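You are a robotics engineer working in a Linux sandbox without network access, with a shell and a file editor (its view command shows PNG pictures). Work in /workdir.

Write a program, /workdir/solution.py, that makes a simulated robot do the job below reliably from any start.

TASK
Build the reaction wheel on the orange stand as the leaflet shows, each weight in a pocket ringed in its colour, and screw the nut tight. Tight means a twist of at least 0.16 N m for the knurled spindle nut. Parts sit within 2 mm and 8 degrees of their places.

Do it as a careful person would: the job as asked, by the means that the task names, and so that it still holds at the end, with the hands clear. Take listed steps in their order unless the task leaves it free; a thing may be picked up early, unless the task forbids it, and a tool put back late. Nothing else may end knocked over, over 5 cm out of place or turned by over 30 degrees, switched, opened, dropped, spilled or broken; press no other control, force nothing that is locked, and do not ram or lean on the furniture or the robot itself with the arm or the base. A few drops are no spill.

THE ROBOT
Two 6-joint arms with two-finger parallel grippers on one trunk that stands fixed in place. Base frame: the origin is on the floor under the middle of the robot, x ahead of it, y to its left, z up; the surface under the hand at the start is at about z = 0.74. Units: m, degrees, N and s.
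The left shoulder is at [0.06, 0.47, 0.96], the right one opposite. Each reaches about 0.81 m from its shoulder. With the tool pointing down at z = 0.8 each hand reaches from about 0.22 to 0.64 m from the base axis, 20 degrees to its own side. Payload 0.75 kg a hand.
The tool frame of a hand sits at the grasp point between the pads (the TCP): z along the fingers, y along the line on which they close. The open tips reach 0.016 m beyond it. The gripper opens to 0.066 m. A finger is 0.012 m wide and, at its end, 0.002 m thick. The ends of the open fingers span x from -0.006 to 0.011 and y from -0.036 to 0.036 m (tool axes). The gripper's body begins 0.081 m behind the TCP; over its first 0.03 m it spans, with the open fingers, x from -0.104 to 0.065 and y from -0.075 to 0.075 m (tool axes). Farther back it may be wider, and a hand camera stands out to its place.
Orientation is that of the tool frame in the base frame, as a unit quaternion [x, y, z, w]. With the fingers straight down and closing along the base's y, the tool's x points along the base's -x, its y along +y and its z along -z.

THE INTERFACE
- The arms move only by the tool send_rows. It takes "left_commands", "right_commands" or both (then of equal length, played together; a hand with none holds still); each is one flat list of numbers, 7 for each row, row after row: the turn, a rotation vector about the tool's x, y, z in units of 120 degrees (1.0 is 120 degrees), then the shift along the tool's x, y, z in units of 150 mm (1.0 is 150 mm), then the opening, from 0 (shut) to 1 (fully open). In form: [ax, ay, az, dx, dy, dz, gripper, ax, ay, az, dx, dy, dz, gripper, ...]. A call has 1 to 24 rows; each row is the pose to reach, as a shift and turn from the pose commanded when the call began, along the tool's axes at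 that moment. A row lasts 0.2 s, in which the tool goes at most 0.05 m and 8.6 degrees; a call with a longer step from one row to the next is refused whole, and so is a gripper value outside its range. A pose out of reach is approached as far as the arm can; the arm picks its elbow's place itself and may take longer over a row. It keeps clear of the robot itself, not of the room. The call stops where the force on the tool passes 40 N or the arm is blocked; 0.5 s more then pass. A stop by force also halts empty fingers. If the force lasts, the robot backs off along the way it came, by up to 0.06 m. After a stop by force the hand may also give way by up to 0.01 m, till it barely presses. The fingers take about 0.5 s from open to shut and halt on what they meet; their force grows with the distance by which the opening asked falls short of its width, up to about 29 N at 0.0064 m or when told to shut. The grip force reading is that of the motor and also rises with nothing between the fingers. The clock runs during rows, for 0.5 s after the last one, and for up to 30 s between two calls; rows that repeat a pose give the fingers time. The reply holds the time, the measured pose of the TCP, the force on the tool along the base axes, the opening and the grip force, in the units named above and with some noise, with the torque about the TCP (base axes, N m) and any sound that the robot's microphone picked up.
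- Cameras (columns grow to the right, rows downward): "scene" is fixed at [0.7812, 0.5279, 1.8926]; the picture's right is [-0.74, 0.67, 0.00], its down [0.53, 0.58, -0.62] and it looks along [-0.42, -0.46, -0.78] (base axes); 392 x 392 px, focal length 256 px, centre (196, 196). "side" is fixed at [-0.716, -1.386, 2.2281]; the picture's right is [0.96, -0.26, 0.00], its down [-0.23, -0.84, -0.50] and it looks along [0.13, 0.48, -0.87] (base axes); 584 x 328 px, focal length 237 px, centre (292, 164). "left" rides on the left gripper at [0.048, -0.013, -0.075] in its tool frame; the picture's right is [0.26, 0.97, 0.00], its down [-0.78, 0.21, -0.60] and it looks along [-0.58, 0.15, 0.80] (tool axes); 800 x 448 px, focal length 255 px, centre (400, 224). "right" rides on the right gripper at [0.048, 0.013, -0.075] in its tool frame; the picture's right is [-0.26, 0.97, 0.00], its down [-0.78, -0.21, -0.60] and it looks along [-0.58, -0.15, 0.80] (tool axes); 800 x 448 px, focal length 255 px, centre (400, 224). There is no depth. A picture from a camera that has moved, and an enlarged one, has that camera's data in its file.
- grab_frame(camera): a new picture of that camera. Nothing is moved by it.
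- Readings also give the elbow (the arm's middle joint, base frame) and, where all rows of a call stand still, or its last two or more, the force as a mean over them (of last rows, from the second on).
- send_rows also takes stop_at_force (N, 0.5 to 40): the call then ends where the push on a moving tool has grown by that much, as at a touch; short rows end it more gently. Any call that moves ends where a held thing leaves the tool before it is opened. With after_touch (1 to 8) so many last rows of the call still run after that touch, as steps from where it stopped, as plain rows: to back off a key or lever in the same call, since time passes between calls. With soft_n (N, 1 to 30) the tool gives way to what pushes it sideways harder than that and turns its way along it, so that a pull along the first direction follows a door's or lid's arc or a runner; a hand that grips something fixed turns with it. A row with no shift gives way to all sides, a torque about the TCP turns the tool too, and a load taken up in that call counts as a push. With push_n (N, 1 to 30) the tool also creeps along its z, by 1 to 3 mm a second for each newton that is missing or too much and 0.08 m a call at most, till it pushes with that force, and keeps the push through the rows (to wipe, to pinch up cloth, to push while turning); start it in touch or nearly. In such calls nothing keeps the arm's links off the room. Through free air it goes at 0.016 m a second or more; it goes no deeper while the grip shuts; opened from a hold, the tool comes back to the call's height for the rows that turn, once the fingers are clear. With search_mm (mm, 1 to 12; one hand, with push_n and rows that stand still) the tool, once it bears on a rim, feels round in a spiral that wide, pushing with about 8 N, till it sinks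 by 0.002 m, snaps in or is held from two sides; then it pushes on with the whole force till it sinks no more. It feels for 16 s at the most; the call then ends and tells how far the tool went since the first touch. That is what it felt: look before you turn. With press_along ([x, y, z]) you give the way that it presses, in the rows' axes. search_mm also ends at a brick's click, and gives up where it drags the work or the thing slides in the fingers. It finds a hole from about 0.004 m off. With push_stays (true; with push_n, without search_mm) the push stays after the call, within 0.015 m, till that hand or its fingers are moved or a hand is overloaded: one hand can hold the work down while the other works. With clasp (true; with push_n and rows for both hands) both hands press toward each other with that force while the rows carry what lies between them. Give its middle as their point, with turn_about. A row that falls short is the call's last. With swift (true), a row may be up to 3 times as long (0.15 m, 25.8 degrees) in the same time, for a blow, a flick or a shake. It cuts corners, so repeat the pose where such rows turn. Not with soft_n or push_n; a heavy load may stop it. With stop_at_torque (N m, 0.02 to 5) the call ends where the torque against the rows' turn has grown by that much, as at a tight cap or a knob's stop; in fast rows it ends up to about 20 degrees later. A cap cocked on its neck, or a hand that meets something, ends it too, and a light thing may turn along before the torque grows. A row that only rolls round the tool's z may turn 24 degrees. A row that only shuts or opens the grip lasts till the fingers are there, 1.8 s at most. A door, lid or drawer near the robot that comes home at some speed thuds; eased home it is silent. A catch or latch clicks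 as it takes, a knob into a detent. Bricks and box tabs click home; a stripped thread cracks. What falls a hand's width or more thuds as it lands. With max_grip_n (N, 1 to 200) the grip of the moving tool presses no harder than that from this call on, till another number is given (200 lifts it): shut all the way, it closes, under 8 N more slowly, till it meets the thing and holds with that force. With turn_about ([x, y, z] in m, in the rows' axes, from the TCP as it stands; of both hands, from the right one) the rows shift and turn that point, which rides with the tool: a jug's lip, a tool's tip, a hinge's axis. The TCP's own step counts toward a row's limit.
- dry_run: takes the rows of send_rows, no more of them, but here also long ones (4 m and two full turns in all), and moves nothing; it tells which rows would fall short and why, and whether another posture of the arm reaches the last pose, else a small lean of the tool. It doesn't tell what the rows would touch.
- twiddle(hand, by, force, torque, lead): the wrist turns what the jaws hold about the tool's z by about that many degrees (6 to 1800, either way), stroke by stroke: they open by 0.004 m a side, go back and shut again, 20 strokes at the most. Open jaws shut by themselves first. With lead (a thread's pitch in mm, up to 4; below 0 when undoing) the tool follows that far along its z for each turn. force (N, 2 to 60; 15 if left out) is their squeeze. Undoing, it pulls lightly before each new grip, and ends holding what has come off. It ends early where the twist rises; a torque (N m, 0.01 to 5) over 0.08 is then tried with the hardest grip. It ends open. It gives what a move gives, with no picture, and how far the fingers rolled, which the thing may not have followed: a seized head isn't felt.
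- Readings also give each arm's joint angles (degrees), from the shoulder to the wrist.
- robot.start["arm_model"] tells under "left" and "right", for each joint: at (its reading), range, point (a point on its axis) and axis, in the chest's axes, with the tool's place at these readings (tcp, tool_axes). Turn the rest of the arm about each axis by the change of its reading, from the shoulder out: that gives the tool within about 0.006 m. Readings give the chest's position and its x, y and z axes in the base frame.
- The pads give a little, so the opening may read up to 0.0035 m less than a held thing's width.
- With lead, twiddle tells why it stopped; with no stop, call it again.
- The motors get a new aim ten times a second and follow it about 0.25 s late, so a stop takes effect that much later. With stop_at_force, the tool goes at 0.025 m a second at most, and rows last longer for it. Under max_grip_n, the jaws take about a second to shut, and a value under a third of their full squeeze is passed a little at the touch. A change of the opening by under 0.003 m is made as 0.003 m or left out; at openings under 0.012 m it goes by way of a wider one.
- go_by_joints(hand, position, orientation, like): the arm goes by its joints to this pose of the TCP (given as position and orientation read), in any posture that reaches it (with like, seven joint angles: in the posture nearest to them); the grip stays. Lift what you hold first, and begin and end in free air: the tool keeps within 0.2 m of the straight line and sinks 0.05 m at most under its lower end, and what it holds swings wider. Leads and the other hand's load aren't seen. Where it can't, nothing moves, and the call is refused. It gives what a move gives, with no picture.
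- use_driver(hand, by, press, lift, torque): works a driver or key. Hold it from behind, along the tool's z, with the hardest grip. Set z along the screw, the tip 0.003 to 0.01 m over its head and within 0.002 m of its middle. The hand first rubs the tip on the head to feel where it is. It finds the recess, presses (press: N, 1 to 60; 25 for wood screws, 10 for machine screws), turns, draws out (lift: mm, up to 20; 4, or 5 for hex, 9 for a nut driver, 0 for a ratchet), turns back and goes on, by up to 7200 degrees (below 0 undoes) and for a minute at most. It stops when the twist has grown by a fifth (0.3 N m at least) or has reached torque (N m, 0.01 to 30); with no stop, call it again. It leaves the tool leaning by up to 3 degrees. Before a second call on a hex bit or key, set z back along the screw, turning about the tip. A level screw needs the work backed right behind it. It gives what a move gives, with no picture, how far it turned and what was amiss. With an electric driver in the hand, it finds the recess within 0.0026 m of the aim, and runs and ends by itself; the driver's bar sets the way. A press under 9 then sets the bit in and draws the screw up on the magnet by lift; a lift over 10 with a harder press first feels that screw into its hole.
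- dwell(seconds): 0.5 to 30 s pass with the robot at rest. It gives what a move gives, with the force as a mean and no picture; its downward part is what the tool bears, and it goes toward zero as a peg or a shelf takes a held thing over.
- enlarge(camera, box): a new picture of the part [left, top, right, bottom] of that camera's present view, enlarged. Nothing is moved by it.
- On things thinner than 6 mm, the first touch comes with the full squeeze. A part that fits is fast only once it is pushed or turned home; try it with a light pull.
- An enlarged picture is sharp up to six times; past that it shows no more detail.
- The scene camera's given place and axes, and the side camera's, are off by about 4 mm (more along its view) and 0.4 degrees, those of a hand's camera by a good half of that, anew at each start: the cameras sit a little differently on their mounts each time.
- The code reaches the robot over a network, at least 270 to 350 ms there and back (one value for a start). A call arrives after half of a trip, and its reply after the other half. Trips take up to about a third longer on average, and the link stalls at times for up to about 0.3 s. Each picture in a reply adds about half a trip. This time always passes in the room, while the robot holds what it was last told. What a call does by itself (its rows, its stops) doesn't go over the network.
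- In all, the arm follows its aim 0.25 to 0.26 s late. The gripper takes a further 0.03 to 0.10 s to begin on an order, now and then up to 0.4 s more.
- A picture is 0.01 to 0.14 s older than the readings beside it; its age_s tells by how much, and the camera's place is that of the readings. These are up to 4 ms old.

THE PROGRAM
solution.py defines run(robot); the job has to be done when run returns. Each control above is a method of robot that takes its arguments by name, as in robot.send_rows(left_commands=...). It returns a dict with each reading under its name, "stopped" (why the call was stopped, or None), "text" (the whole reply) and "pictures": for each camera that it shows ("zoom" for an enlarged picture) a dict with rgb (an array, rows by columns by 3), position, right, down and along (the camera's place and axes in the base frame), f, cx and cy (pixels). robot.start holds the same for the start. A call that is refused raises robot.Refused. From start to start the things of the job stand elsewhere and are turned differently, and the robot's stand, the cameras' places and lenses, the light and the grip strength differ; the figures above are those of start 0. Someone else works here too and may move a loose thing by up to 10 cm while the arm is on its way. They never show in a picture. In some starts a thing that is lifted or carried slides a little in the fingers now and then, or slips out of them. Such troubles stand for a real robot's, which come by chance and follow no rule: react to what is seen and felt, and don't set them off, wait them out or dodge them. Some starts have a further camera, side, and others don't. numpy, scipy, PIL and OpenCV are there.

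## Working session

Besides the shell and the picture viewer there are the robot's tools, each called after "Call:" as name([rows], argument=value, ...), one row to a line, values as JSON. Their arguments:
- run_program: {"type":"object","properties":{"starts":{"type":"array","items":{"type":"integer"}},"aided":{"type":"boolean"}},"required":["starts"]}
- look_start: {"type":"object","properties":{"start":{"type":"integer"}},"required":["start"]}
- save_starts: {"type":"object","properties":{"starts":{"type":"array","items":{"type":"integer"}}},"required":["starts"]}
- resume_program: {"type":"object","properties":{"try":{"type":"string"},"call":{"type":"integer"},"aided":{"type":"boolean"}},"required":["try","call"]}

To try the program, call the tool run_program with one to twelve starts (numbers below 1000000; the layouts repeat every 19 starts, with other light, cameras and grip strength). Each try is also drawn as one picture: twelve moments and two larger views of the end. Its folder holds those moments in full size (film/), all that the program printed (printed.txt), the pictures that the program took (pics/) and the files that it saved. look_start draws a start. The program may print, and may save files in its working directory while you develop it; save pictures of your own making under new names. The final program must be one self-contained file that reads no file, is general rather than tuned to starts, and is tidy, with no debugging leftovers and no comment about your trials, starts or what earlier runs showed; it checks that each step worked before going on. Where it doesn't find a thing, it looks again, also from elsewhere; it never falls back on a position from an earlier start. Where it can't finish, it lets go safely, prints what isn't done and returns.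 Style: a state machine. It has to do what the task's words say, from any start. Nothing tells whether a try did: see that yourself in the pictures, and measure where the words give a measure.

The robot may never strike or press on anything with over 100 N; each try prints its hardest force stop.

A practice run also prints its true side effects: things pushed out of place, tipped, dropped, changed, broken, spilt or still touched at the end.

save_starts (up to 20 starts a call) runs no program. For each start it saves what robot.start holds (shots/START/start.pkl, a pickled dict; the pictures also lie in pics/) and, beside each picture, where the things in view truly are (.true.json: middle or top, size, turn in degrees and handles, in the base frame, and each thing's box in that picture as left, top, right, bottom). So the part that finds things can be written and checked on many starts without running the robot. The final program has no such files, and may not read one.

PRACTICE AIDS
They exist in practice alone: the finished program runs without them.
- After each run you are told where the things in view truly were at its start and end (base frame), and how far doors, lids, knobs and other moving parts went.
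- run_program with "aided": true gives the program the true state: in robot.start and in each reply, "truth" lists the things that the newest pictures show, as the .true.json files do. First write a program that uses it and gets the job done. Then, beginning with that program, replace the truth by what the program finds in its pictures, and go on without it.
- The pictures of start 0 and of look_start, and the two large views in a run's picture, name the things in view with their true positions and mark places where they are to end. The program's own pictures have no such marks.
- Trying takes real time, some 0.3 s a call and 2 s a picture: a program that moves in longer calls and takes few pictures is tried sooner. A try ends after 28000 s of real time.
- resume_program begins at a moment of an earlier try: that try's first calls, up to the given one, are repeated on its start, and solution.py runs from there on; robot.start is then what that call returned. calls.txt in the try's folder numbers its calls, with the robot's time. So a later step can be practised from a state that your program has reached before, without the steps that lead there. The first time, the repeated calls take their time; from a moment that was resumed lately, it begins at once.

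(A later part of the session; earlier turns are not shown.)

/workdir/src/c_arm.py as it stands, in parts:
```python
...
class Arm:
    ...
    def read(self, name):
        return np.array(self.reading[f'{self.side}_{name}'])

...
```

Call:
run_program(starts=[68,69,70,71,72,73,74,75,76,77,78,79], aided=true)

```text
start 68: the program ran to its end; ended at 1390 s after 987 calls; force stops 0; side effects: none; picture: runs/050_start68/film.png
truly, at the start (base frame, m): spacer ring middle [0.348, 0.186, 0.745], turned -71.0 degrees; pocketed reaction wheel middle [0.384, 0.327, 0.751], turned -53.0 degrees; brass rim weight middle [0.627, 0.078, 0.75], turned -95.0 degrees; steel rim weight middle [0.563, -0.001, 0.75], turned -92.0 degrees; aluminium rim weight middle [0.437, -0.181, 0.75], turned -87.0 degrees; steel rim weight middle [0.411, -0.128, 0.75], turned -58.0 degrees; brass rim weight middle [0.348, -0.106, 0.75], turned -97.0 degrees; steel rim weight middle [0.495, -0.146, 0.75], turned -82.0 degrees; aluminium rim weight middle [0.389, 0.065, 0.75], turned -86.0 degrees; steel rim weight middle [0.318, -0.013, 0.75], turned -70.0 degrees; clamp disc middle [0.605, -0.105, 0.746], turned -74.0 degrees; knurled spindle nut middle [0.519, 0.301, 0.747], turned -69.0 degrees
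truly, at the end (base frame, m): pocketed reaction wheel middle [0.492, 0.11, 0.805], turned -94.0 degrees; brass rim weight middle [0.494, 0.147, 0.807], turned -55.0 degrees; steel rim weight middle [0.52, 0.134, 0.807], turned -59.0 degrees; aluminium rim weight middle [0.529, 0.107, 0.807], turned -45.0 degrees; steel rim weight middle [0.517, 0.081, 0.807], turned -106.0 degrees; brass rim weight middle [0.49, 0.073, 0.807], turned -82.0 degrees; steel rim weight middle [0.464, 0.085, 0.807], turned -66.0 degrees; aluminium rim weight middle [0.455, 0.112, 0.807], turned -125.0 degrees; steel rim weight middle [0.468, 0.137, 0.807], turned -51.0 degrees; clamp disc middle [0.492, 0.11, 0.823], turned -37.0 degrees; knurled spindle nut middle [0.492, 0.11, 0.838], turned 104.0 degrees
Setback: a part slipped out of the fingers.
Setback: the red weight is not in its place.
Setback: the steel weight could not be taken.
Setback: a part slipped out of the fingers.
Setback: the steel weight is not in its place.
Setback: a part slipped out of the fingers.
The wheel is built and the nut is tight.
real 985 s, cpu 60 s, 987 calls, 181 pictures

start 69: the program ran to its end; ended at 1215 s after 906 calls; force stops 0; side effects: none; picture: runs/050_start69/film.png
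truly, at the start (base frame, m): spacer ring middle [0.36, 0.221, 0.745], turned -64.0 degrees; pocketed reaction wheel middle [0.457, 0.357, 0.751], turned -55.0 degrees; brass rim weight middle [0.414, 0.046, 0.75], turned -64.0 degrees; steel rim weight middle [0.36, 0.022, 0.75], turned -102.0 degrees; aluminium rim weight middle [0.448, -0.114, 0.75], turned -76.0 degrees; steel rim weight middle [0.406, -0.022, 0.75], turned -95.0 degrees; brass rim weight middle [0.413, -0.134, 0.75], turned -113.0 degrees; steel rim weight middle [0.614, -0.015, 0.75], turned -88.0 degrees; aluminium rim weight middle [0.548, -0.011, 0.75], turned -106.0 degrees; steel rim weight middle [0.438, -0.012, 0.75], turned -96.0 degrees; clamp disc middle [0.576, -0.109, 0.746], turned -87.0 degrees; knurled spindle nut middle [0.518, 0.254, 0.747], turned -101.0 degrees
truly, at the end (base frame, m): pocketed reaction wheel middle [0.492, 0.11, 0.805], turned -88.0 degrees; brass rim weight middle [0.491, 0.146, 0.807], turned -48.0 degrees; steel rim weight middle [0.465, 0.135, 0.807], turned -83.0 degrees; aluminium rim weight middle [0.455, 0.108, 0.807], turned -52.0 degrees; steel rim weight middle [0.467, 0.083, 0.807], turned -83.0 degrees; brass rim weight middle [0.493, 0.072, 0.807], turned -94.0 degrees; steel rim weight middle [0.518, 0.136, 0.807], turned -163.0 degrees; aluminium rim weight middle [0.529, 0.11, 0.807], turned -76.0 degrees; steel rim weight middle [0.519, 0.084, 0.807], turned 82.0 degrees; clamp disc middle [0.492, 0.11, 0.823], turned -41.0 degrees; knurled spindle nut middle [0.492, 0.11, 0.838], turned 71.0 degrees
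Setback: a part slipped out of the fingers.
Setback: the steel weight is not in its place.
Setback: a part slipped out of the fingers.
Setback: a part slipped out of the fingers.
Setback: a part slipped out of the fingers.
The wheel is built and the nut is tight.
real 859 s, cpu 49 s, 906 calls, 173 pictures

start 70: the program ran to its end; ended at 1333 s after 960 calls; force stops 0; side effects: none; picture: runs/050_start70/film.png
truly, at the start (base frame, m): spacer ring middle [0.392, 0.191, 0.745], turned -82.0 degrees; pocketed reaction wheel middle [0.427, 0.346, 0.751], turned -23.0 degrees; steel rim weight middle [0.385, 0.108, 0.75], turned -128.0 degrees; aluminium rim weight middle [0.338, -0.044, 0.75], turned -86.0 degrees; steel rim weight middle [0.511, -0.076, 0.75], turned -67.0 degrees; brass rim weight middle [0.459, -0.093, 0.75], turned -121.0 degrees; steel rim weight middle [0.552, -0.024, 0.75], turned -94.0 degrees; aluminium rim weight middle [0.475, -0.003, 0.75], turned -88.0 degrees; steel rim weight middle [0.391, 0.033, 0.75], turned -89.0 degrees; clamp disc middle [0.583, -0.103, 0.746], turned -83.0 degrees; knurled spindle nut middle [0.587, 0.186, 0.747], turned -71.0 degrees
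truly, at the end (base frame, m): pocketed reaction wheel middle [0.492, 0.11, 0.805], turned -87.0 degrees; brass rim weight middle [0.494, 0.073, 0.807], turned -84.0 degrees; steel rim weight middle [0.468, 0.082, 0.807], turned -121.0 degrees; aluminium rim weight middle [0.455, 0.108, 0.807], turned -65.0 degrees; steel rim weight middle [0.52, 0.085, 0.807], turned -34.0 degrees; brass rim weight middle [0.491, 0.147, 0.807], turned -176.0 degrees; steel rim weight middle [0.517, 0.137, 0.807], turned -68.0 degrees; aluminium rim weight middle [0.529, 0.112, 0.807], turned -115.0 degrees; steel rim weight middle [0.465, 0.134, 0.807], turned -72.0 degrees; clamp disc middle [0.492, 0.109, 0.823], turned -37.0 degrees; knurled spindle nut middle [0.492, 0.11, 0.838], turned 132.0 degrees
Setback: the spacer could not be taken.
Setback: a part slipped out of the fingers.
Setback: a part slipped out of the fingers.
Setback: a part slipped out of the fingers.
Setback: the brass weight is not in its place.
Setback: a part slipped out of the fingers.
The wheel is built and the nut is tight.
real 914 s, cpu 56 s, 960 calls, 174 pictures

start 71: the program ran to its end; ended at 1319 s after 945 calls; force stops 0; side effects: none; picture: runs/050_start71/film.png
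truly, at the start (base frame, m): spacer ring middle [0.375, 0.116, 0.745], turned -67.0 degrees; pocketed reaction wheel middle [0.498, 0.334, 0.751], turned -21.0 degrees; brass rim weight middle [0.396, -0.073, 0.75], turned -118.0 degrees; steel rim weight middle [0.423, -0.007, 0.75], turned -61.0 degrees; aluminium rim weight middle [0.371, -0.141, 0.75], turned -103.0 degrees; steel rim weight middle [0.536, -0.107, 0.75], turned -111.0 degrees; brass rim weight middle [0.418, -0.109, 0.75], turned -72.0 degrees; steel rim weight middle [0.405, -0.164, 0.75], turned -65.0 degrees; aluminium rim weight middle [0.605, 0.093, 0.75], turned -83.0 degrees; steel rim weight middle [0.465, -0.061, 0.75], turned -79.0 degrees; clamp disc middle [0.609, -0.031, 0.746], turned -94.0 degrees; knurled spindle nut middle [0.589, 0.196, 0.747], turned -101.0 degrees
truly, at the end (base frame, m): pocketed reaction wheel middle [0.492, 0.11, 0.805], turned -86.0 degrees; brass rim weight middle [0.49, 0.147, 0.807], turned 152.0 degrees; steel rim weight middle [0.464, 0.134, 0.807], turned -43.0 degrees; aluminium rim weight middle [0.529, 0.113, 0.807], turned -60.0 degrees; steel rim weight middle [0.516, 0.138, 0.807], turned -69.0 degrees; brass rim weight middle [0.495, 0.073, 0.807], turned -36.0 degrees; steel rim weight middle [0.52, 0.086, 0.807], turned -21.0 degrees; aluminium rim weight middle [0.455, 0.108, 0.807], turned -48.0 degrees; steel rim weight middle [0.468, 0.082, 0.807], turned -75.0 degrees; clamp disc middle [0.492, 0.11, 0.823], turned -39.0 degrees; knurled spindle nut middle [0.492, 0.11, 0.838], turned 75.0 degrees
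Setback: a part slipped out of the fingers.
Setback: a part slipped out of the fingers.
Setback: a part slipped out of the fingers.
Setback: a part slipped out of the fingers.
Setback: the steel weight is not in its place.
The wheel is built and the nut is tight.
real 916 s, cpu 59 s, 945 calls, 175 pictures

start 72: the program ran to its end; ended at 1536 s after 1069 calls; force stops 0; side effects: none; picture: runs/050_start72/film.png
truly, at the start (base frame, m): spacer ring middle [0.366, 0.127, 0.745], turned -80.0 degrees; pocketed reaction wheel middle [0.539, 0.349, 0.751], turned -61.0 degrees; brass rim weight middle [0.398, -0.005, 0.75], turned -118.0 degrees; steel rim weight middle [0.393, 0.057, 0.75], turned -97.0 degrees; aluminium rim weight middle [0.333, -0.149, 0.75], turned -103.0 degrees; steel rim weight middle [0.603, -0.017, 0.75], turned -68.0 degrees; steel rim weight middle [0.484, -0.143, 0.75], turned -117.0 degrees; aluminium rim weight middle [0.506, -0.02, 0.75], turned -107.0 degrees; steel rim weight middle [0.446, -0.061, 0.75], turned -97.0 degrees; clamp disc middle [0.593, -0.093, 0.746], turned -71.0 degrees; knurled spindle nut middle [0.541, 0.245, 0.747], turned -100.0 degrees
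truly, at the end (base frame, m): pocketed reaction wheel middle [0.492, 0.11, 0.805], turned -91.0 degrees; brass rim weight middle [0.493, 0.147, 0.807], turned -99.0 degrees; steel rim weight middle [0.467, 0.137, 0.807], turned -84.0 degrees; aluminium rim weight middle [0.529, 0.109, 0.807], turned -14.0 degrees; steel rim weight middle [0.519, 0.135, 0.807], turned -32.0 degrees; brass rim weight middle [0.491, 0.073, 0.807], turned -84.0 degrees; steel rim weight middle [0.517, 0.083, 0.807], turned 35.0 degrees; aluminium rim weight middle [0.455, 0.111, 0.807], turned -59.0 degrees; steel rim weight middle [0.465, 0.085, 0.807], turned -88.0 degrees; clamp disc middle [0.492, 0.11, 0.823], turned -36.0 degrees; knurled spindle nut middle [0.492, 0.11, 0.838], turned 72.0 degrees
Setback: a part slipped out of the fingers.
Setback: the red weight is not in its place.
Setback: a part slipped out of the fingers.
Setback: the steel weight is not in its place.
Setback: the steel weight could not be taken.
Setback: the steel weight is not in its place.
Setback: the steel weight could not be taken.
Setback: the steel weight is not in its place.
Setback: a part slipped out of the fingers.
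Setback: the red weight is not in its place.
Setback: a part slipped out of the fingers.
The wheel is built and the nut is tight.
real 1073 s, cpu 97 s, 1069 calls, 213 pictures

start 73: the program ran to its end; ended at 1808 s after 1218 calls; force stops 0; side effects: none; picture: runs/050_start73/film.png
truly, at the start (base frame, m): spacer ring middle [0.517, 0.274, 0.745], turned -60.0 degrees; pocketed reaction wheel middle [0.41, 0.351, 0.751], turned -77.0 degrees; brass rim weight middle [0.411, 0.001, 0.75], turned -67.0 degrees; steel rim weight middle [0.444, 0.003, 0.75], turned -118.0 degrees; aluminium rim weight middle [0.323, -0.046, 0.75], turned -61.0 degrees; steel rim weight middle [0.453, -0.105, 0.75], turned -115.0 degrees; brass rim weight middle [0.35, 0.021, 0.75], turned -92.0 degrees; steel rim weight middle [0.488, -0.105, 0.75], turned -79.0 degrees; aluminium rim weight middle [0.432, -0.033, 0.75], turned -124.0 degrees; steel rim weight middle [0.47, -0.064, 0.75], turned -63.0 degrees; clamp disc middle [0.589, -0.075, 0.746], turned -85.0 degrees; knurled spindle nut middle [0.578, 0.24, 0.747], turned -91.0 degrees; leaflet middle [0.745, 0.218, 0.873], turned -97.0 degrees
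truly, at the end (base frame, m): pocketed reaction wheel middle [0.492, 0.11, 0.805], turned -89.0 degrees; brass rim weight middle [0.493, 0.073, 0.807], turned -56.0 degrees; steel rim weight middle [0.465, 0.135, 0.807], turned -106.0 degrees; aluminium rim weight middle [0.529, 0.11, 0.807], turned -41.0 degrees; steel rim weight middle [0.518, 0.136, 0.807], turned -80.0 degrees; brass rim weight middle [0.491, 0.146, 0.807], turned -65.0 degrees; steel rim weight middle [0.519, 0.084, 0.807], turned -47.0 degrees; aluminium rim weight middle [0.455, 0.109, 0.807], turned -113.0 degrees; steel rim weight middle [0.466, 0.083, 0.807], turned -141.0 degrees; clamp disc middle [0.492, 0.11, 0.823], turned -43.0 degrees; knurled spindle nut middle [0.492, 0.11, 0.838], turned 61.0 degrees
Setback: the red weight could not be taken.
Setback: a part slipped out of the fingers.
Setback: the steel weight is not in its place.
Setback: the red weight is not in its place.
Setback: a part slipped out of the fingers.
Setback: the steel weight is not in its place.
Setback: a part slipped out of the fingers.
Setback: the steel weight is not in its place.
Setback: the steel weight could not be taken.
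Setback: the steel weight is not in its place.
Setback: a part slipped out of the fingers.
Setback: the steel weight is not in its place.
The wheel is built and the nut is tight.
real 1266 s, cpu 159 s, 1218 calls, 272 pictures

start 74: the program ran to its end; ended at 1460 s after 1070 calls; force stops 0; side effects: none; picture: runs/050_start74/film.png
truly, at the start (base frame, m): spacer ring middle [0.449, 0.235, 0.745], turned -63.0 degrees; pocketed reaction wheel middle [0.524, 0.349, 0.751], turned -90.0 degrees; brass rim weight middle [0.534, -0.004, 0.75], turned -73.0 degrees; steel rim weight middle [0.45, 0.003, 0.75], turned -74.0 degrees; aluminium rim weight middle [0.563, -0.132, 0.75], turned -122.0 degrees; steel rim weight middle [0.592, -0.044, 0.75], turned -64.0 degrees; brass rim weight middle [0.434, -0.108, 0.75], turned -68.0 degrees; steel rim weight middle [0.499, -0.065, 0.75], turned -109.0 degrees; aluminium rim weight middle [0.46, -0.042, 0.75], turned -125.0 degrees; steel rim weight middle [0.384, 0.075, 0.75], turned -121.0 degrees; clamp disc middle [0.615, 0.027, 0.746], turned -88.0 degrees; knurled spindle nut middle [0.614, 0.229, 0.747], turned -63.0 degrees
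truly, at the end (base frame, m): pocketed reaction wheel middle [0.492, 0.11, 0.805], turned -91.0 degrees; brass rim weight middle [0.492, 0.072, 0.807], turned -52.0 degrees; steel rim weight middle [0.466, 0.136, 0.807], turned -62.0 degrees; aluminium rim weight middle [0.529, 0.109, 0.807], turned -83.0 degrees; steel rim weight middle [0.519, 0.135, 0.807], turned -27.0 degrees; brass rim weight middle [0.493, 0.146, 0.807], turned -34.0 degrees; steel rim weight middle [0.518, 0.083, 0.807], turned -128.0 degrees; aluminium rim weight middle [0.455, 0.11, 0.807], turned 128.0 degrees; steel rim weight middle [0.466, 0.084, 0.807], turned -116.0 degrees; clamp disc middle [0.491, 0.11, 0.823], turned -95.0 degrees; knurled spindle nut middle [0.492, 0.11, 0.838], turned 108.0 degrees
Setback: a part slipped out of the fingers.
Setback: the red weight is not in its place.
Setback: a part slipped out of the fingers.
Setback: a part slipped out of the fingers.
Setback: the clamp disc is not in its place.
The wheel is built and the nut is tight.
real 1012 s, cpu 68 s, 1070 calls, 191 pictures

start 75: the program ran to its end; ended at 1365 s after 958 calls; force stops 0; side effects: none; picture: runs/050_start75/film.png
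truly, at the start (base frame, m): spacer ring middle [0.445, 0.214, 0.745], turned -80.0 degrees; pocketed reaction wheel middle [0.499, 0.374, 0.751], turned -56.0 degrees; brass rim weight middle [0.394, 0.076, 0.75], turned -82.0 degrees; steel rim weight middle [0.368, 0.03, 0.75], turned -126.0 degrees; aluminium rim weight middle [0.335, -0.13, 0.75], turned -105.0 degrees; steel rim weight middle [0.516, -0.098, 0.75], turned -66.0 degrees; brass rim weight middle [0.498, -0.062, 0.75], turned -62.0 degrees; steel rim weight middle [0.385, -0.14, 0.75], turned -82.0 degrees; aluminium rim weight middle [0.476, 0.012, 0.75], turned -127.0 degrees; steel rim weight middle [0.322, 0.075, 0.75], turned -99.0 degrees; clamp disc middle [0.642, -0.064, 0.746], turned -127.0 degrees; knurled spindle nut middle [0.523, 0.26, 0.747], turned -53.0 degrees
truly, at the end (base frame, m): pocketed reaction wheel middle [0.492, 0.11, 0.805], turned -88.0 degrees; brass rim weight middle [0.491, 0.146, 0.807], turned 94.0 degrees; steel rim weight middle [0.467, 0.083, 0.807], turned -111.0 degrees; aluminium rim weight middle [0.455, 0.108, 0.807], turned 73.0 degrees; steel rim weight middle [0.52, 0.085, 0.807], turned -31.0 degrees; brass rim weight middle [0.494, 0.072, 0.807], turned -33.0 degrees; steel rim weight middle [0.517, 0.137, 0.807], turned -39.0 degrees; aluminium rim weight middle [0.529, 0.111, 0.807], turned -150.0 degrees; steel rim weight middle [0.465, 0.134, 0.807], turned -74.0 degrees; clamp disc middle [0.492, 0.11, 0.823], turned -42.0 degrees; knurled spindle nut middle [0.492, 0.11, 0.838], turned 120.0 degrees; leaflet middle [0.736, 0.259, 0.873], turned -81.0 degrees
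Setback: a part slipped out of the fingers.
Setback: a part slipped out of the fingers.
Setback: a part slipped out of the fingers.
Setback: a part slipped out of the fingers.
Setback: the red weight is not in its place.
The wheel is built and the nut is tight.
real 951 s, cpu 57 s, 958 calls, 173 pictures

start 76: the program ran to its end; ended at 1276 s after 928 calls; force stops 0; side effects: none; picture: runs/050_start76/film.png
truly, at the start (base frame, m): spacer ring middle [0.4, 0.206, 0.745], turned -93.0 degrees; pocketed reaction wheel middle [0.555, 0.369, 0.751], turned -61.0 degrees; brass rim weight middle [0.371, -0.063, 0.75], turned -87.0 degrees; steel rim weight middle [0.369, 0.055, 0.75], turned -113.0 degrees; aluminium rim weight middle [0.327, -0.113, 0.75], turned -63.0 degrees; steel rim weight middle [0.552, -0.109, 0.75], turned -74.0 degrees; brass rim weight middle [0.382, -0.005, 0.75], turned -55.0 degrees; steel rim weight middle [0.397, -0.145, 0.75], turned -106.0 degrees; steel rim weight middle [0.497, -0.061, 0.75], turned -85.0 degrees; clamp disc middle [0.589, -0.025, 0.746], turned -84.0 degrees; knurled spindle nut middle [0.513, 0.229, 0.747], turned -57.0 degrees
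truly, at the end (base frame, m): pocketed reaction wheel middle [0.492, 0.11, 0.805], turned -91.0 degrees; brass rim weight middle [0.491, 0.073, 0.807], turned -72.0 degrees; steel rim weight middle [0.466, 0.136, 0.807], turned -22.0 degrees; aluminium rim weight middle [0.455, 0.11, 0.807], turned -41.0 degrees; steel rim weight middle [0.465, 0.084, 0.807], turned -45.0 degrees; brass rim weight middle [0.493, 0.146, 0.807], turned -35.0 degrees; steel rim weight middle [0.517, 0.083, 0.807], turned -67.0 degrees; aluminium rim weight middle [0.529, 0.109, 0.807], turned -80.0 degrees; steel rim weight middle [0.519, 0.135, 0.807], turned -54.0 degrees; clamp disc middle [0.492, 0.109, 0.823], turned -51.0 degrees; knurled spindle nut middle [0.492, 0.11, 0.838], turned 120.0 degrees
Setback: a part slipped out of the fingers.
Setback: a part slipped out of the fingers.
Setback: the wheel is not in its place.
Setback: a part slipped out of the fingers.
Setback: the steel weight is not in its place.
Setback: a part slipped out of the fingers.
Setback: the clamp disc could not be taken.
The wheel is built and the nut is tight.
real 909 s, cpu 71 s, 928 calls, 182 pictures

start 77: the program ran to its end; ended at 1388 s after 957 calls; force stops 0; side effects: none; picture: runs/050_start77/film.png
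truly, at the start (base frame, m): spacer ring middle [0.322, 0.142, 0.745], turned -106.0 degrees; pocketed reaction wheel middle [0.574, 0.336, 0.751], turned -57.0 degrees; brass rim weight middle [0.493, -0.05, 0.75], turned -103.0 degrees; steel rim weight middle [0.355, 0.009, 0.75], turned -57.0 degrees; aluminium rim weight middle [0.33, -0.046, 0.75], turned -62.0 degrees; steel rim weight middle [0.433, -0.11, 0.75], turned -55.0 degrees; brass rim weight middle [0.394, -0.056, 0.75], turned -105.0 degrees; steel rim weight middle [0.398, -0.096, 0.75], turned -88.0 degrees; aluminium rim weight middle [0.611, 0.024, 0.75], turned -66.0 degrees; steel rim weight middle [0.322, -0.001, 0.75], turned -90.0 degrees; clamp disc middle [0.602, -0.067, 0.746], turned -54.0 degrees; knurled spindle nut middle [0.615, 0.122, 0.747], turned -89.0 degrees
truly, at the end (base frame, m): pocketed reaction wheel middle [0.492, 0.11, 0.805], turned -89.0 degrees; brass rim weight middle [0.493, 0.073, 0.807], turned -78.0 degrees; steel rim weight middle [0.466, 0.083, 0.807], turned -46.0 degrees; aluminium rim weight middle [0.455, 0.11, 0.807], turned -42.0 degrees; steel rim weight middle [0.517, 0.136, 0.807], turned -22.0 degrees; brass rim weight middle [0.491, 0.147, 0.807], turned 176.0 degrees; steel rim weight middle [0.519, 0.084, 0.807], turned 53.0 degrees; aluminium rim weight middle [0.529, 0.11, 0.807], turned -25.0 degrees; steel rim weight middle [0.465, 0.136, 0.807], turned -68.0 degrees; clamp disc middle [0.492, 0.109, 0.823], turned -16.0 degrees; knurled spindle nut middle [0.492, 0.11, 0.838], turned 85.0 degrees
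Setback: a part slipped out of the fingers.
Setback: a part slipped out of the fingers.
Setback: a part slipped out of the fingers.
Setback: the brass weight is not in its place.
Setback: the brass weight could not be taken.
Setback: a part slipped out of the fingers.
Setback: the steel weight is not in its place.
The wheel is built and the nut is tight.
real 989 s, cpu 62 s, 957 calls, 184 pictures

start 78: the program ran to its end; ended at 1289 s after 939 calls; force stops 0; side effects: none; picture: runs/050_start78/film.png
truly, at the start (base frame, m): spacer ring middle [0.385, 0.199, 0.745], turned -86.0 degrees; pocketed reaction wheel middle [0.565, 0.341, 0.751], turned -38.0 degrees; brass rim weight middle [0.399, 0.042, 0.75], turned -60.0 degrees; steel rim weight middle [0.54, 0.008, 0.75], turned -87.0 degrees; aluminium rim weight middle [0.338, -0.079, 0.75], turned -116.0 degrees; steel rim weight middle [0.503, -0.071, 0.75], turned -117.0 degrees; brass rim weight middle [0.371, -0.099, 0.75], turned -103.0 degrees; steel rim weight middle [0.388, -0.134, 0.75], turned -122.0 degrees; aluminium rim weight middle [0.576, -0.003, 0.75], turned -116.0 degrees; steel rim weight middle [0.577, 0.037, 0.75], turned -61.0 degrees; clamp disc middle [0.587, -0.112, 0.746], turned -101.0 degrees; knurled spindle nut middle [0.6, 0.153, 0.747], turned -94.0 degrees
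truly, at the end (base frame, m): pocketed reaction wheel middle [0.492, 0.11, 0.805], turned -94.0 degrees; brass rim weight middle [0.494, 0.146, 0.807], turned -45.0 degrees; steel rim weight middle [0.516, 0.082, 0.807], turned -61.0 degrees; aluminium rim weight middle [0.455, 0.112, 0.807], turned -103.0 degrees; steel rim weight middle [0.464, 0.085, 0.807], turned -92.0 degrees; brass rim weight middle [0.489, 0.073, 0.807], turned -93.0 degrees; steel rim weight middle [0.468, 0.138, 0.807], turned -85.0 degrees; aluminium rim weight middle [0.529, 0.107, 0.807], turned -91.0 degrees; steel rim weight middle [0.52, 0.134, 0.807], turned -29.0 degrees; clamp disc middle [0.492, 0.11, 0.823], turned -62.0 degrees; knurled spindle nut middle [0.492, 0.11, 0.838], turned 124.0 degrees
Setback: a part slipped out of the fingers.
Setback: a part slipped out of the fingers.
Setback: a part slipped out of the fingers.
The wheel is built and the nut is tight.
real 912 s, cpu 51 s, 939 calls, 170 pictures

start 79: the program ran to its end; ended at 1338 s after 960 calls; force stops 0; side effects: none; picture: runs/050_start79/film.png
truly, at the start (base frame, m): spacer ring middle [0.4, 0.159, 0.745], turned -94.0 degrees; pocketed reaction wheel middle [0.557, 0.341, 0.751], turned -68.0 degrees; steel rim weight middle [0.343, 0.092, 0.75], turned -115.0 degrees; aluminium rim weight middle [0.377, -0.114, 0.75], turned -53.0 degrees; brass rim weight middle [0.319, -0.05, 0.75], turned -66.0 degrees; steel rim weight middle [0.415, -0.125, 0.75], turned -105.0 degrees; aluminium rim weight middle [0.452, -0.032, 0.75], turned -62.0 degrees; steel rim weight middle [0.376, 0.018, 0.75], turned -110.0 degrees; clamp disc middle [0.621, -0.093, 0.746],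 turned -84.0 degrees; knurled spindle nut middle [0.607, 0.189, 0.747], turned -87.0 degrees; leaflet middle [0.759, 0.187, 0.873], turned -92.0 degrees
truly, at the end (base frame, m): pocketed reaction wheel middle [0.492, 0.11, 0.805], turned -92.0 degrees; brass rim weight middle [0.491, 0.073, 0.807], turned 41.0 degrees; steel rim weight middle [0.465, 0.085, 0.807], turned -107.0 degrees; aluminium rim weight middle [0.529, 0.108, 0.807], turned -35.0 degrees; steel rim weight middle [0.519, 0.135, 0.807], turned -43.0 degrees; brass rim weight middle [0.493, 0.147, 0.807], turned -37.0 degrees; steel rim weight middle [0.517, 0.083, 0.807], turned -70.0 degrees; aluminium rim weight middle [0.455, 0.111, 0.807], turned -77.0 degrees; steel rim weight middle [0.467, 0.137, 0.807], turned -97.0 degrees; clamp disc middle [0.492, 0.109, 0.823], turned -63.0 degrees; knurled spindle nut middle [0.492, 0.11, 0.838], turned 104.0 degrees
Setback: the spacer could not be taken.
Setback: a part slipped out of the fingers.
Setback: a part slipped out of the fingers.
Setback: a part slipped out of the fingers.
Setback: a part slipped out of the fingers.
The wheel is built and the nut is tight.
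real 936 s, cpu 55 s, 960 calls, 177 pictures
```

```bash
cd /workdir && python3 - <<'E'
import re,glob,numpy as np
for d in sorted(glob.glob('runs/050_*')):
    L=open(d+'/log.txt').read();a,b=L.split('== START_NUT')[-1].split('== TIGHTEN')
    tq=lambda s:[float(m.split(',')[2]) for m in re.findall(r'tq \[(.*?)\]',s)]
    drag=[t for t in tq(a) if t>0];T=[t for t in tq(b)][1:]
    print(d[-7:],'first',drag[0],'drag %.2f'%np.median(drag),'n',len(T),'last',T[-4:],re.findall(r'nut \[\((.*?)\)',b),re.findall(r'check nut (q .{4}).*?off (\[.*?\])',b))
E
grep -B30 -A8 "the red weight is not in its place" runs/050_start73/log.txt | grep -v "^    " | cut -c1-170
```

```text
start68 first 0.06 drag 0.04 n 16 last [0.21, 0.22, 0.28, 0.3] ['108.0, [0.831, 0.846]', '104.0, [0.831, 0.846]'] [('q 0.94', '[-0.5  0.2  0.9]')]
start69 first 0.05 drag 0.04 n 4 last [0.21, 0.27, 0.28, 0.29] ['75.0, [0.831, 0.846]', '71.0, [0.831, 0.846]'] [('q 0.97', '[-0.4  0.1  1.1]')]
start70 first 0.04 drag 0.02 n 4 last [0.2, 0.24, 0.24, 0.28] ['136.0, [0.831, 0.846]', '132.0, [0.831, 0.846]'] [('q 0.92', '[-0.4  0.5  1.1]')]
start71 first 0.03 drag 0.03 n 16 last [0.22, 0.29, 0.25, 0.29] ['77.0, [0.831, 0.846]', '75.0, [0.831, 0.846]'] [('q 0.90', '[-0.5  0.5  0.6]')]
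start72 first 0.03 drag 0.04 n 4 last [0.2, 0.24, 0.32, 0.3] ['75.0, [0.831, 0.846]', '72.0, [0.831, 0.846]'] [('q 0.92', '[-0.   0.3  0.6]')]
start73 first 0.05 drag 0.04 n 7 last [0.21, 0.26, 0.34, 0.28] ['70.0, [0.831, 0.846]', '61.0, [0.831, 0.846]'] [('q 0.92', '[-0.1  0.2  0.7]')]
start74 first 0.03 drag 0.03 n 13 last [0.19, 0.24, 0.29, 0.29] ['111.0, [0.831, 0.846]', '108.0, [0.831, 0.846]'] [('q 0.93', '[-0.4  0.4  0.5]')]
start75 first 0.03 drag 0.03 n 6 last [0.17, 0.23, 0.28, 0.28] ['120.0, [0.831, 0.846]', '119.0, [0.831, 0.846]'] [('q 0.92', '[-0.1  0.4  0.4]')]
start76 first 0.04 drag 0.04 n 6 last [0.19, 0.24, 0.29, 0.28] ['122.0, [0.831, 0.846]', '120.0, [0.831, 0.846]'] [('q 0.91', '[-0.2  0.4  0.7]')]
start77 first 0.05 drag 0.04 n 8 last [0.22, 0.23, 0.28, 0.32] ['88.0, [0.831, 0.846]', '85.0, [0.831, 0.846]'] [('q 0.95', '[-0.2  0.5  0.8]')]
start78 first 0.05 drag 0.04 n 5 last [0.17, 0.25, 0.26, 0.27] ['129.0, [0.831, 0.846]', '124.0, [0.831, 0.846]'] [('q 0.96', '[-0.3  0.5  0.9]')]
start79 first 0.05 drag 0.04 n 16 last [0.2, 0.23, 0.28, 0.31] ['106.0, [0.831, 0.846]', '104.0, [0.831, 0.846]'] [('q 0.92', '[-0.4  0.4  0.5]')]
  #79 held red weight q 0.98 seen 0.69 foot [ 8.  -0.1 25.6] change [-0.3 -0.1 -0.3] [ 0.6 -0.1 -0.3] gap 0.0125 32.5
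== MOUNT call 417 t592
  #80 held red weight q 0.86 seen 0.69 foot [ 8.  -0.1 25.4] change [ 0.   0.  -0.2] [-0.2 -0.4  0. ] gap 0.0125 33.7
  #81 wheel wheel q 1.00 seen 0.44 off [-0.6  0.2  0.6] [ 0.  0. -0.]
  #82 in red weight q 0.90 seen 0.57 off [ 0.3 -0.1 -0.3] [ 0.1  0.3 -0. ]
== CHECK call 441 t624
  #83 wheel wheel q 0.94 seen 0.70 off [-0.  -0.2 -0.4] [-0.1  0.1 -1.3]
  #84 check red weight q 0.55 seen 1.00 off [-0.1 -0.5  1. ] [-1.1 -0.5 -0. ]
  #85 check red weight q 0.55 seen 1.00 off [-0.1 -0.5  1. ] [-1.1 -0.5 -0. ]
SETBACK 443 the red weight is not in its place
== SEARCH call 443 t626
  #86 stray red weight q 0.55 seen 1.00 off [-72.6  26.9  62.5] [ -0.   44.7 -16.7]
  #87 stray red weight q 0.46 seen 0.85 off [-4.4  4.2 53.6] [ 0.9 97.4 -0.9]
  #88 stray red weight q 0.50 seen 1.00 off [-28.3   7.5  37. ] [ 1.6 63.2 -6.5]
  #89 stray red weight q 0.48 seen 1.00 off [-9.3  1.  -1.4] [ 2.  63.8 -6.8]
  #90 stray red weight q 0.49 seen 1.00 off [ -7.4 -32.2  30.8] [-16.   33.   60.1]
  #91 stray red weight q 0.50 seen 1.00 off [ 3.8 20.3 29.5] [-17.6   6.5 119.6]
  #92 stray red weight q 0.45 seen 1.00 off [-29.1   0.1  35.7] [ 2.  63.2 -1.3]
```

```bash
cd /workdir && ls && wc -l src/*.py && grep -h "check.*weight" runs/050_start*/log.txt | head -30
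```

```text
an11.py
ba.py
ba2.py
ba3.py
build.py
dv.py
ed.py
ef.py
em.py
em2.py
ep.py
fell.py
fit0.py
fv.py
g1.py
g2.py
g3.py
kin.py
lib0.py
lib1.py
lm.py
ls_.py
ly1.py
ly2.py
ly3.py
mk.sh
mont.py
mv.py
p1.py
p2.py
p3.py
p4.py
p5.py
p6.py
p7.py
p8.py
p9.py
pics
plot.py
runs
shots
sm.py
solution.py
src
src_024
src_032
src_033
src_044
src_045
src_047
st.py
start0
t1.py
t2.py
t3.py
tmp
tt.py
tt10.py
tt11.py
tt12.py
tt13.py
tt14.py
tt15.py
tt16.py
tt17.py
tt18.py
tt19.py
tt2.py
tt20.py
tt21.py
tt22.py
tt23.py
tt24.py
tt25.py
tt26.py
tt27.py
tt3.py
tt4.py
tt5.py
tt6.py
tt7.py
tt8.py
tt9.py
wide.py
   146 src/a_core.py
   284 src/b_vision.py
   258 src/c_arm.py
   380 src/d_bench.py
   233 src/e_plan.py
   615 src/f_job.py
    32 src/x1.py
    15 src/x10.py
    18 src/x11.py
    21 src/x12.py
    26 src/x13.py
    19 src/x14.py
    23 src/x15.py
    24 src/x15r.py
    21 src/x16.py
    15 src/x2.py
    51 src/x3.py
    54 src/x4.py
    23 src/x5.py
    27 src/x6.py
    28 src/x7.py
    50 src/x8.py
    18 src/x9.py
    40 src/x_exp.py
    51 src/y_arm.py
    82 src/z_dev.py
  2554 total
  #46 check steel weight q 0.98 seen 1.00 off [ 0.4 -0.1  1.9] [ 1.1 -2.   0. ]
  #53 check brass weight q 0.86 seen 1.00 off [0.5 0.2 2.1] [ 0.6 -3.1 -0. ]
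  #64 check brass weight q 0.85 seen 1.00 off [0.2 0.1 1.8] [-0.9 -1.8  0. ]
  #71 check red weight q 1.00 seen 1.00 off [ 0.1 -0.7  1.4] [-1.7 -0.4  0. ]
  #84 check steel weight q 0.96 seen 1.00 off [ 0.3 -0.7  1.2] [-3.2 -0.9  0. ]
  #94 check red weight q 0.74 seen 1.00 off [0.2 0.1 0.3] [-0.1 -0.8  0. ]
  #101 check steel weight q 0.23 seen 1.00 off [ 0.4 -0.2 -0.3] [-2.  -2.5  0. ]
  #102 check steel weight q 0.23 seen 1.00 off [ 0.4 -0.2 -0.3] [-2.  -2.5  0. ]
  #113 check steel weight q 0.81 seen 1.00 off [-0.1 -0.4  0.8] [-0.9 -0.9 -0. ]
  #123 check steel weight q 0.77 seen 1.00 off [0.4 0.1 2. ] [-0.1 -3.3  0. ]
  #44 check steel weight q 0.92 seen 1.00 off [ 0.2 -0.2  1.7] [ 0.1 -1.6  0. ]
  #51 check brass weight q 0.96 seen 1.00 off [ 0.7 -0.2  1.7] [ 0.7 -2.6 -0. ]
  #58 check steel weight q 0.96 seen 1.00 off [ 0.1 -0.8  1.7] [-2.7 -0.6  0. ]
  #69 check steel weight q 0.81 seen 1.00 off [0.3 0.2 0.7] [-0.5 -0.7  0. ]
  #79 check red weight q 0.98 seen 1.00 off [ 0.2 -0.8  1.5] [-1.9  0.3  0. ]
  #89 check brass weight q 0.83 seen 1.00 off [0.3 0.1 1.6] [-0.9 -1.2  0. ]
  #99 check red weight q 0.75 seen 1.00 off [-0.1 -0.4  1.5] [-0.9 -1.4 -0. ]
  #112 check steel weight q 0.85 seen 1.00 off [0.6 0.3 2.1] [ 1.2 -3.3  0. ]
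  #46 check red weight q 0.98 seen 1.00 off [-0.  -0.5  0.9] [-1.6 -0.2  0. ]
  #53 check steel weight q 1.00 seen 1.00 off [ 0.3 -0.1  2. ] [ 0.3 -0.5  0. ]
  #60 check steel weight q 0.94 seen 1.00 off [ 0.3 -0.6  0.9] [-3.2 -0.2 -0. ]
  #67 check red weight q 0.72 seen 1.00 off [ 0.7 -0.   0.4] [-1.2 -3.2 -0. ]
  #77 check steel weight q 0.85 seen 1.00 off [ 0.2 -0.1  0.6] [-1.1 -0.6 -0. ]
  #86 check brass weight q 0.31 seen 1.00 off [-0.5  0.2  1.8] [ 0.1  0.4 -0. ]
  #87 check brass weight q 0.31 seen 1.00 off [-0.5  0.2  1.8] [ 0.1  0.4 -0. ]
  #95 check brass weight q 0.90 seen 1.00 off [ 0.6 -0.2  1.6] [ 0.9 -1.9 -0. ]
  #106 check steel weight q 0.90 seen 1.00 off [ 0.5 -0.4  1.2] [-0.2 -3.4 -0. ]
  #116 check brass weight q 0.98 seen 1.00 off [ 0.3 -0.1  1.6] [-1.6 -1.1 -0. ]
  #41 check steel weight q 1.00 seen 1.00 off [0.1 0.3 2.6] [ 0.2 -0.9 -0. ]
  #57 check brass weight q 0.87 seen 1.00 off [0.6 0.  2.2] [ 0.8 -2.4 -0. ]
```

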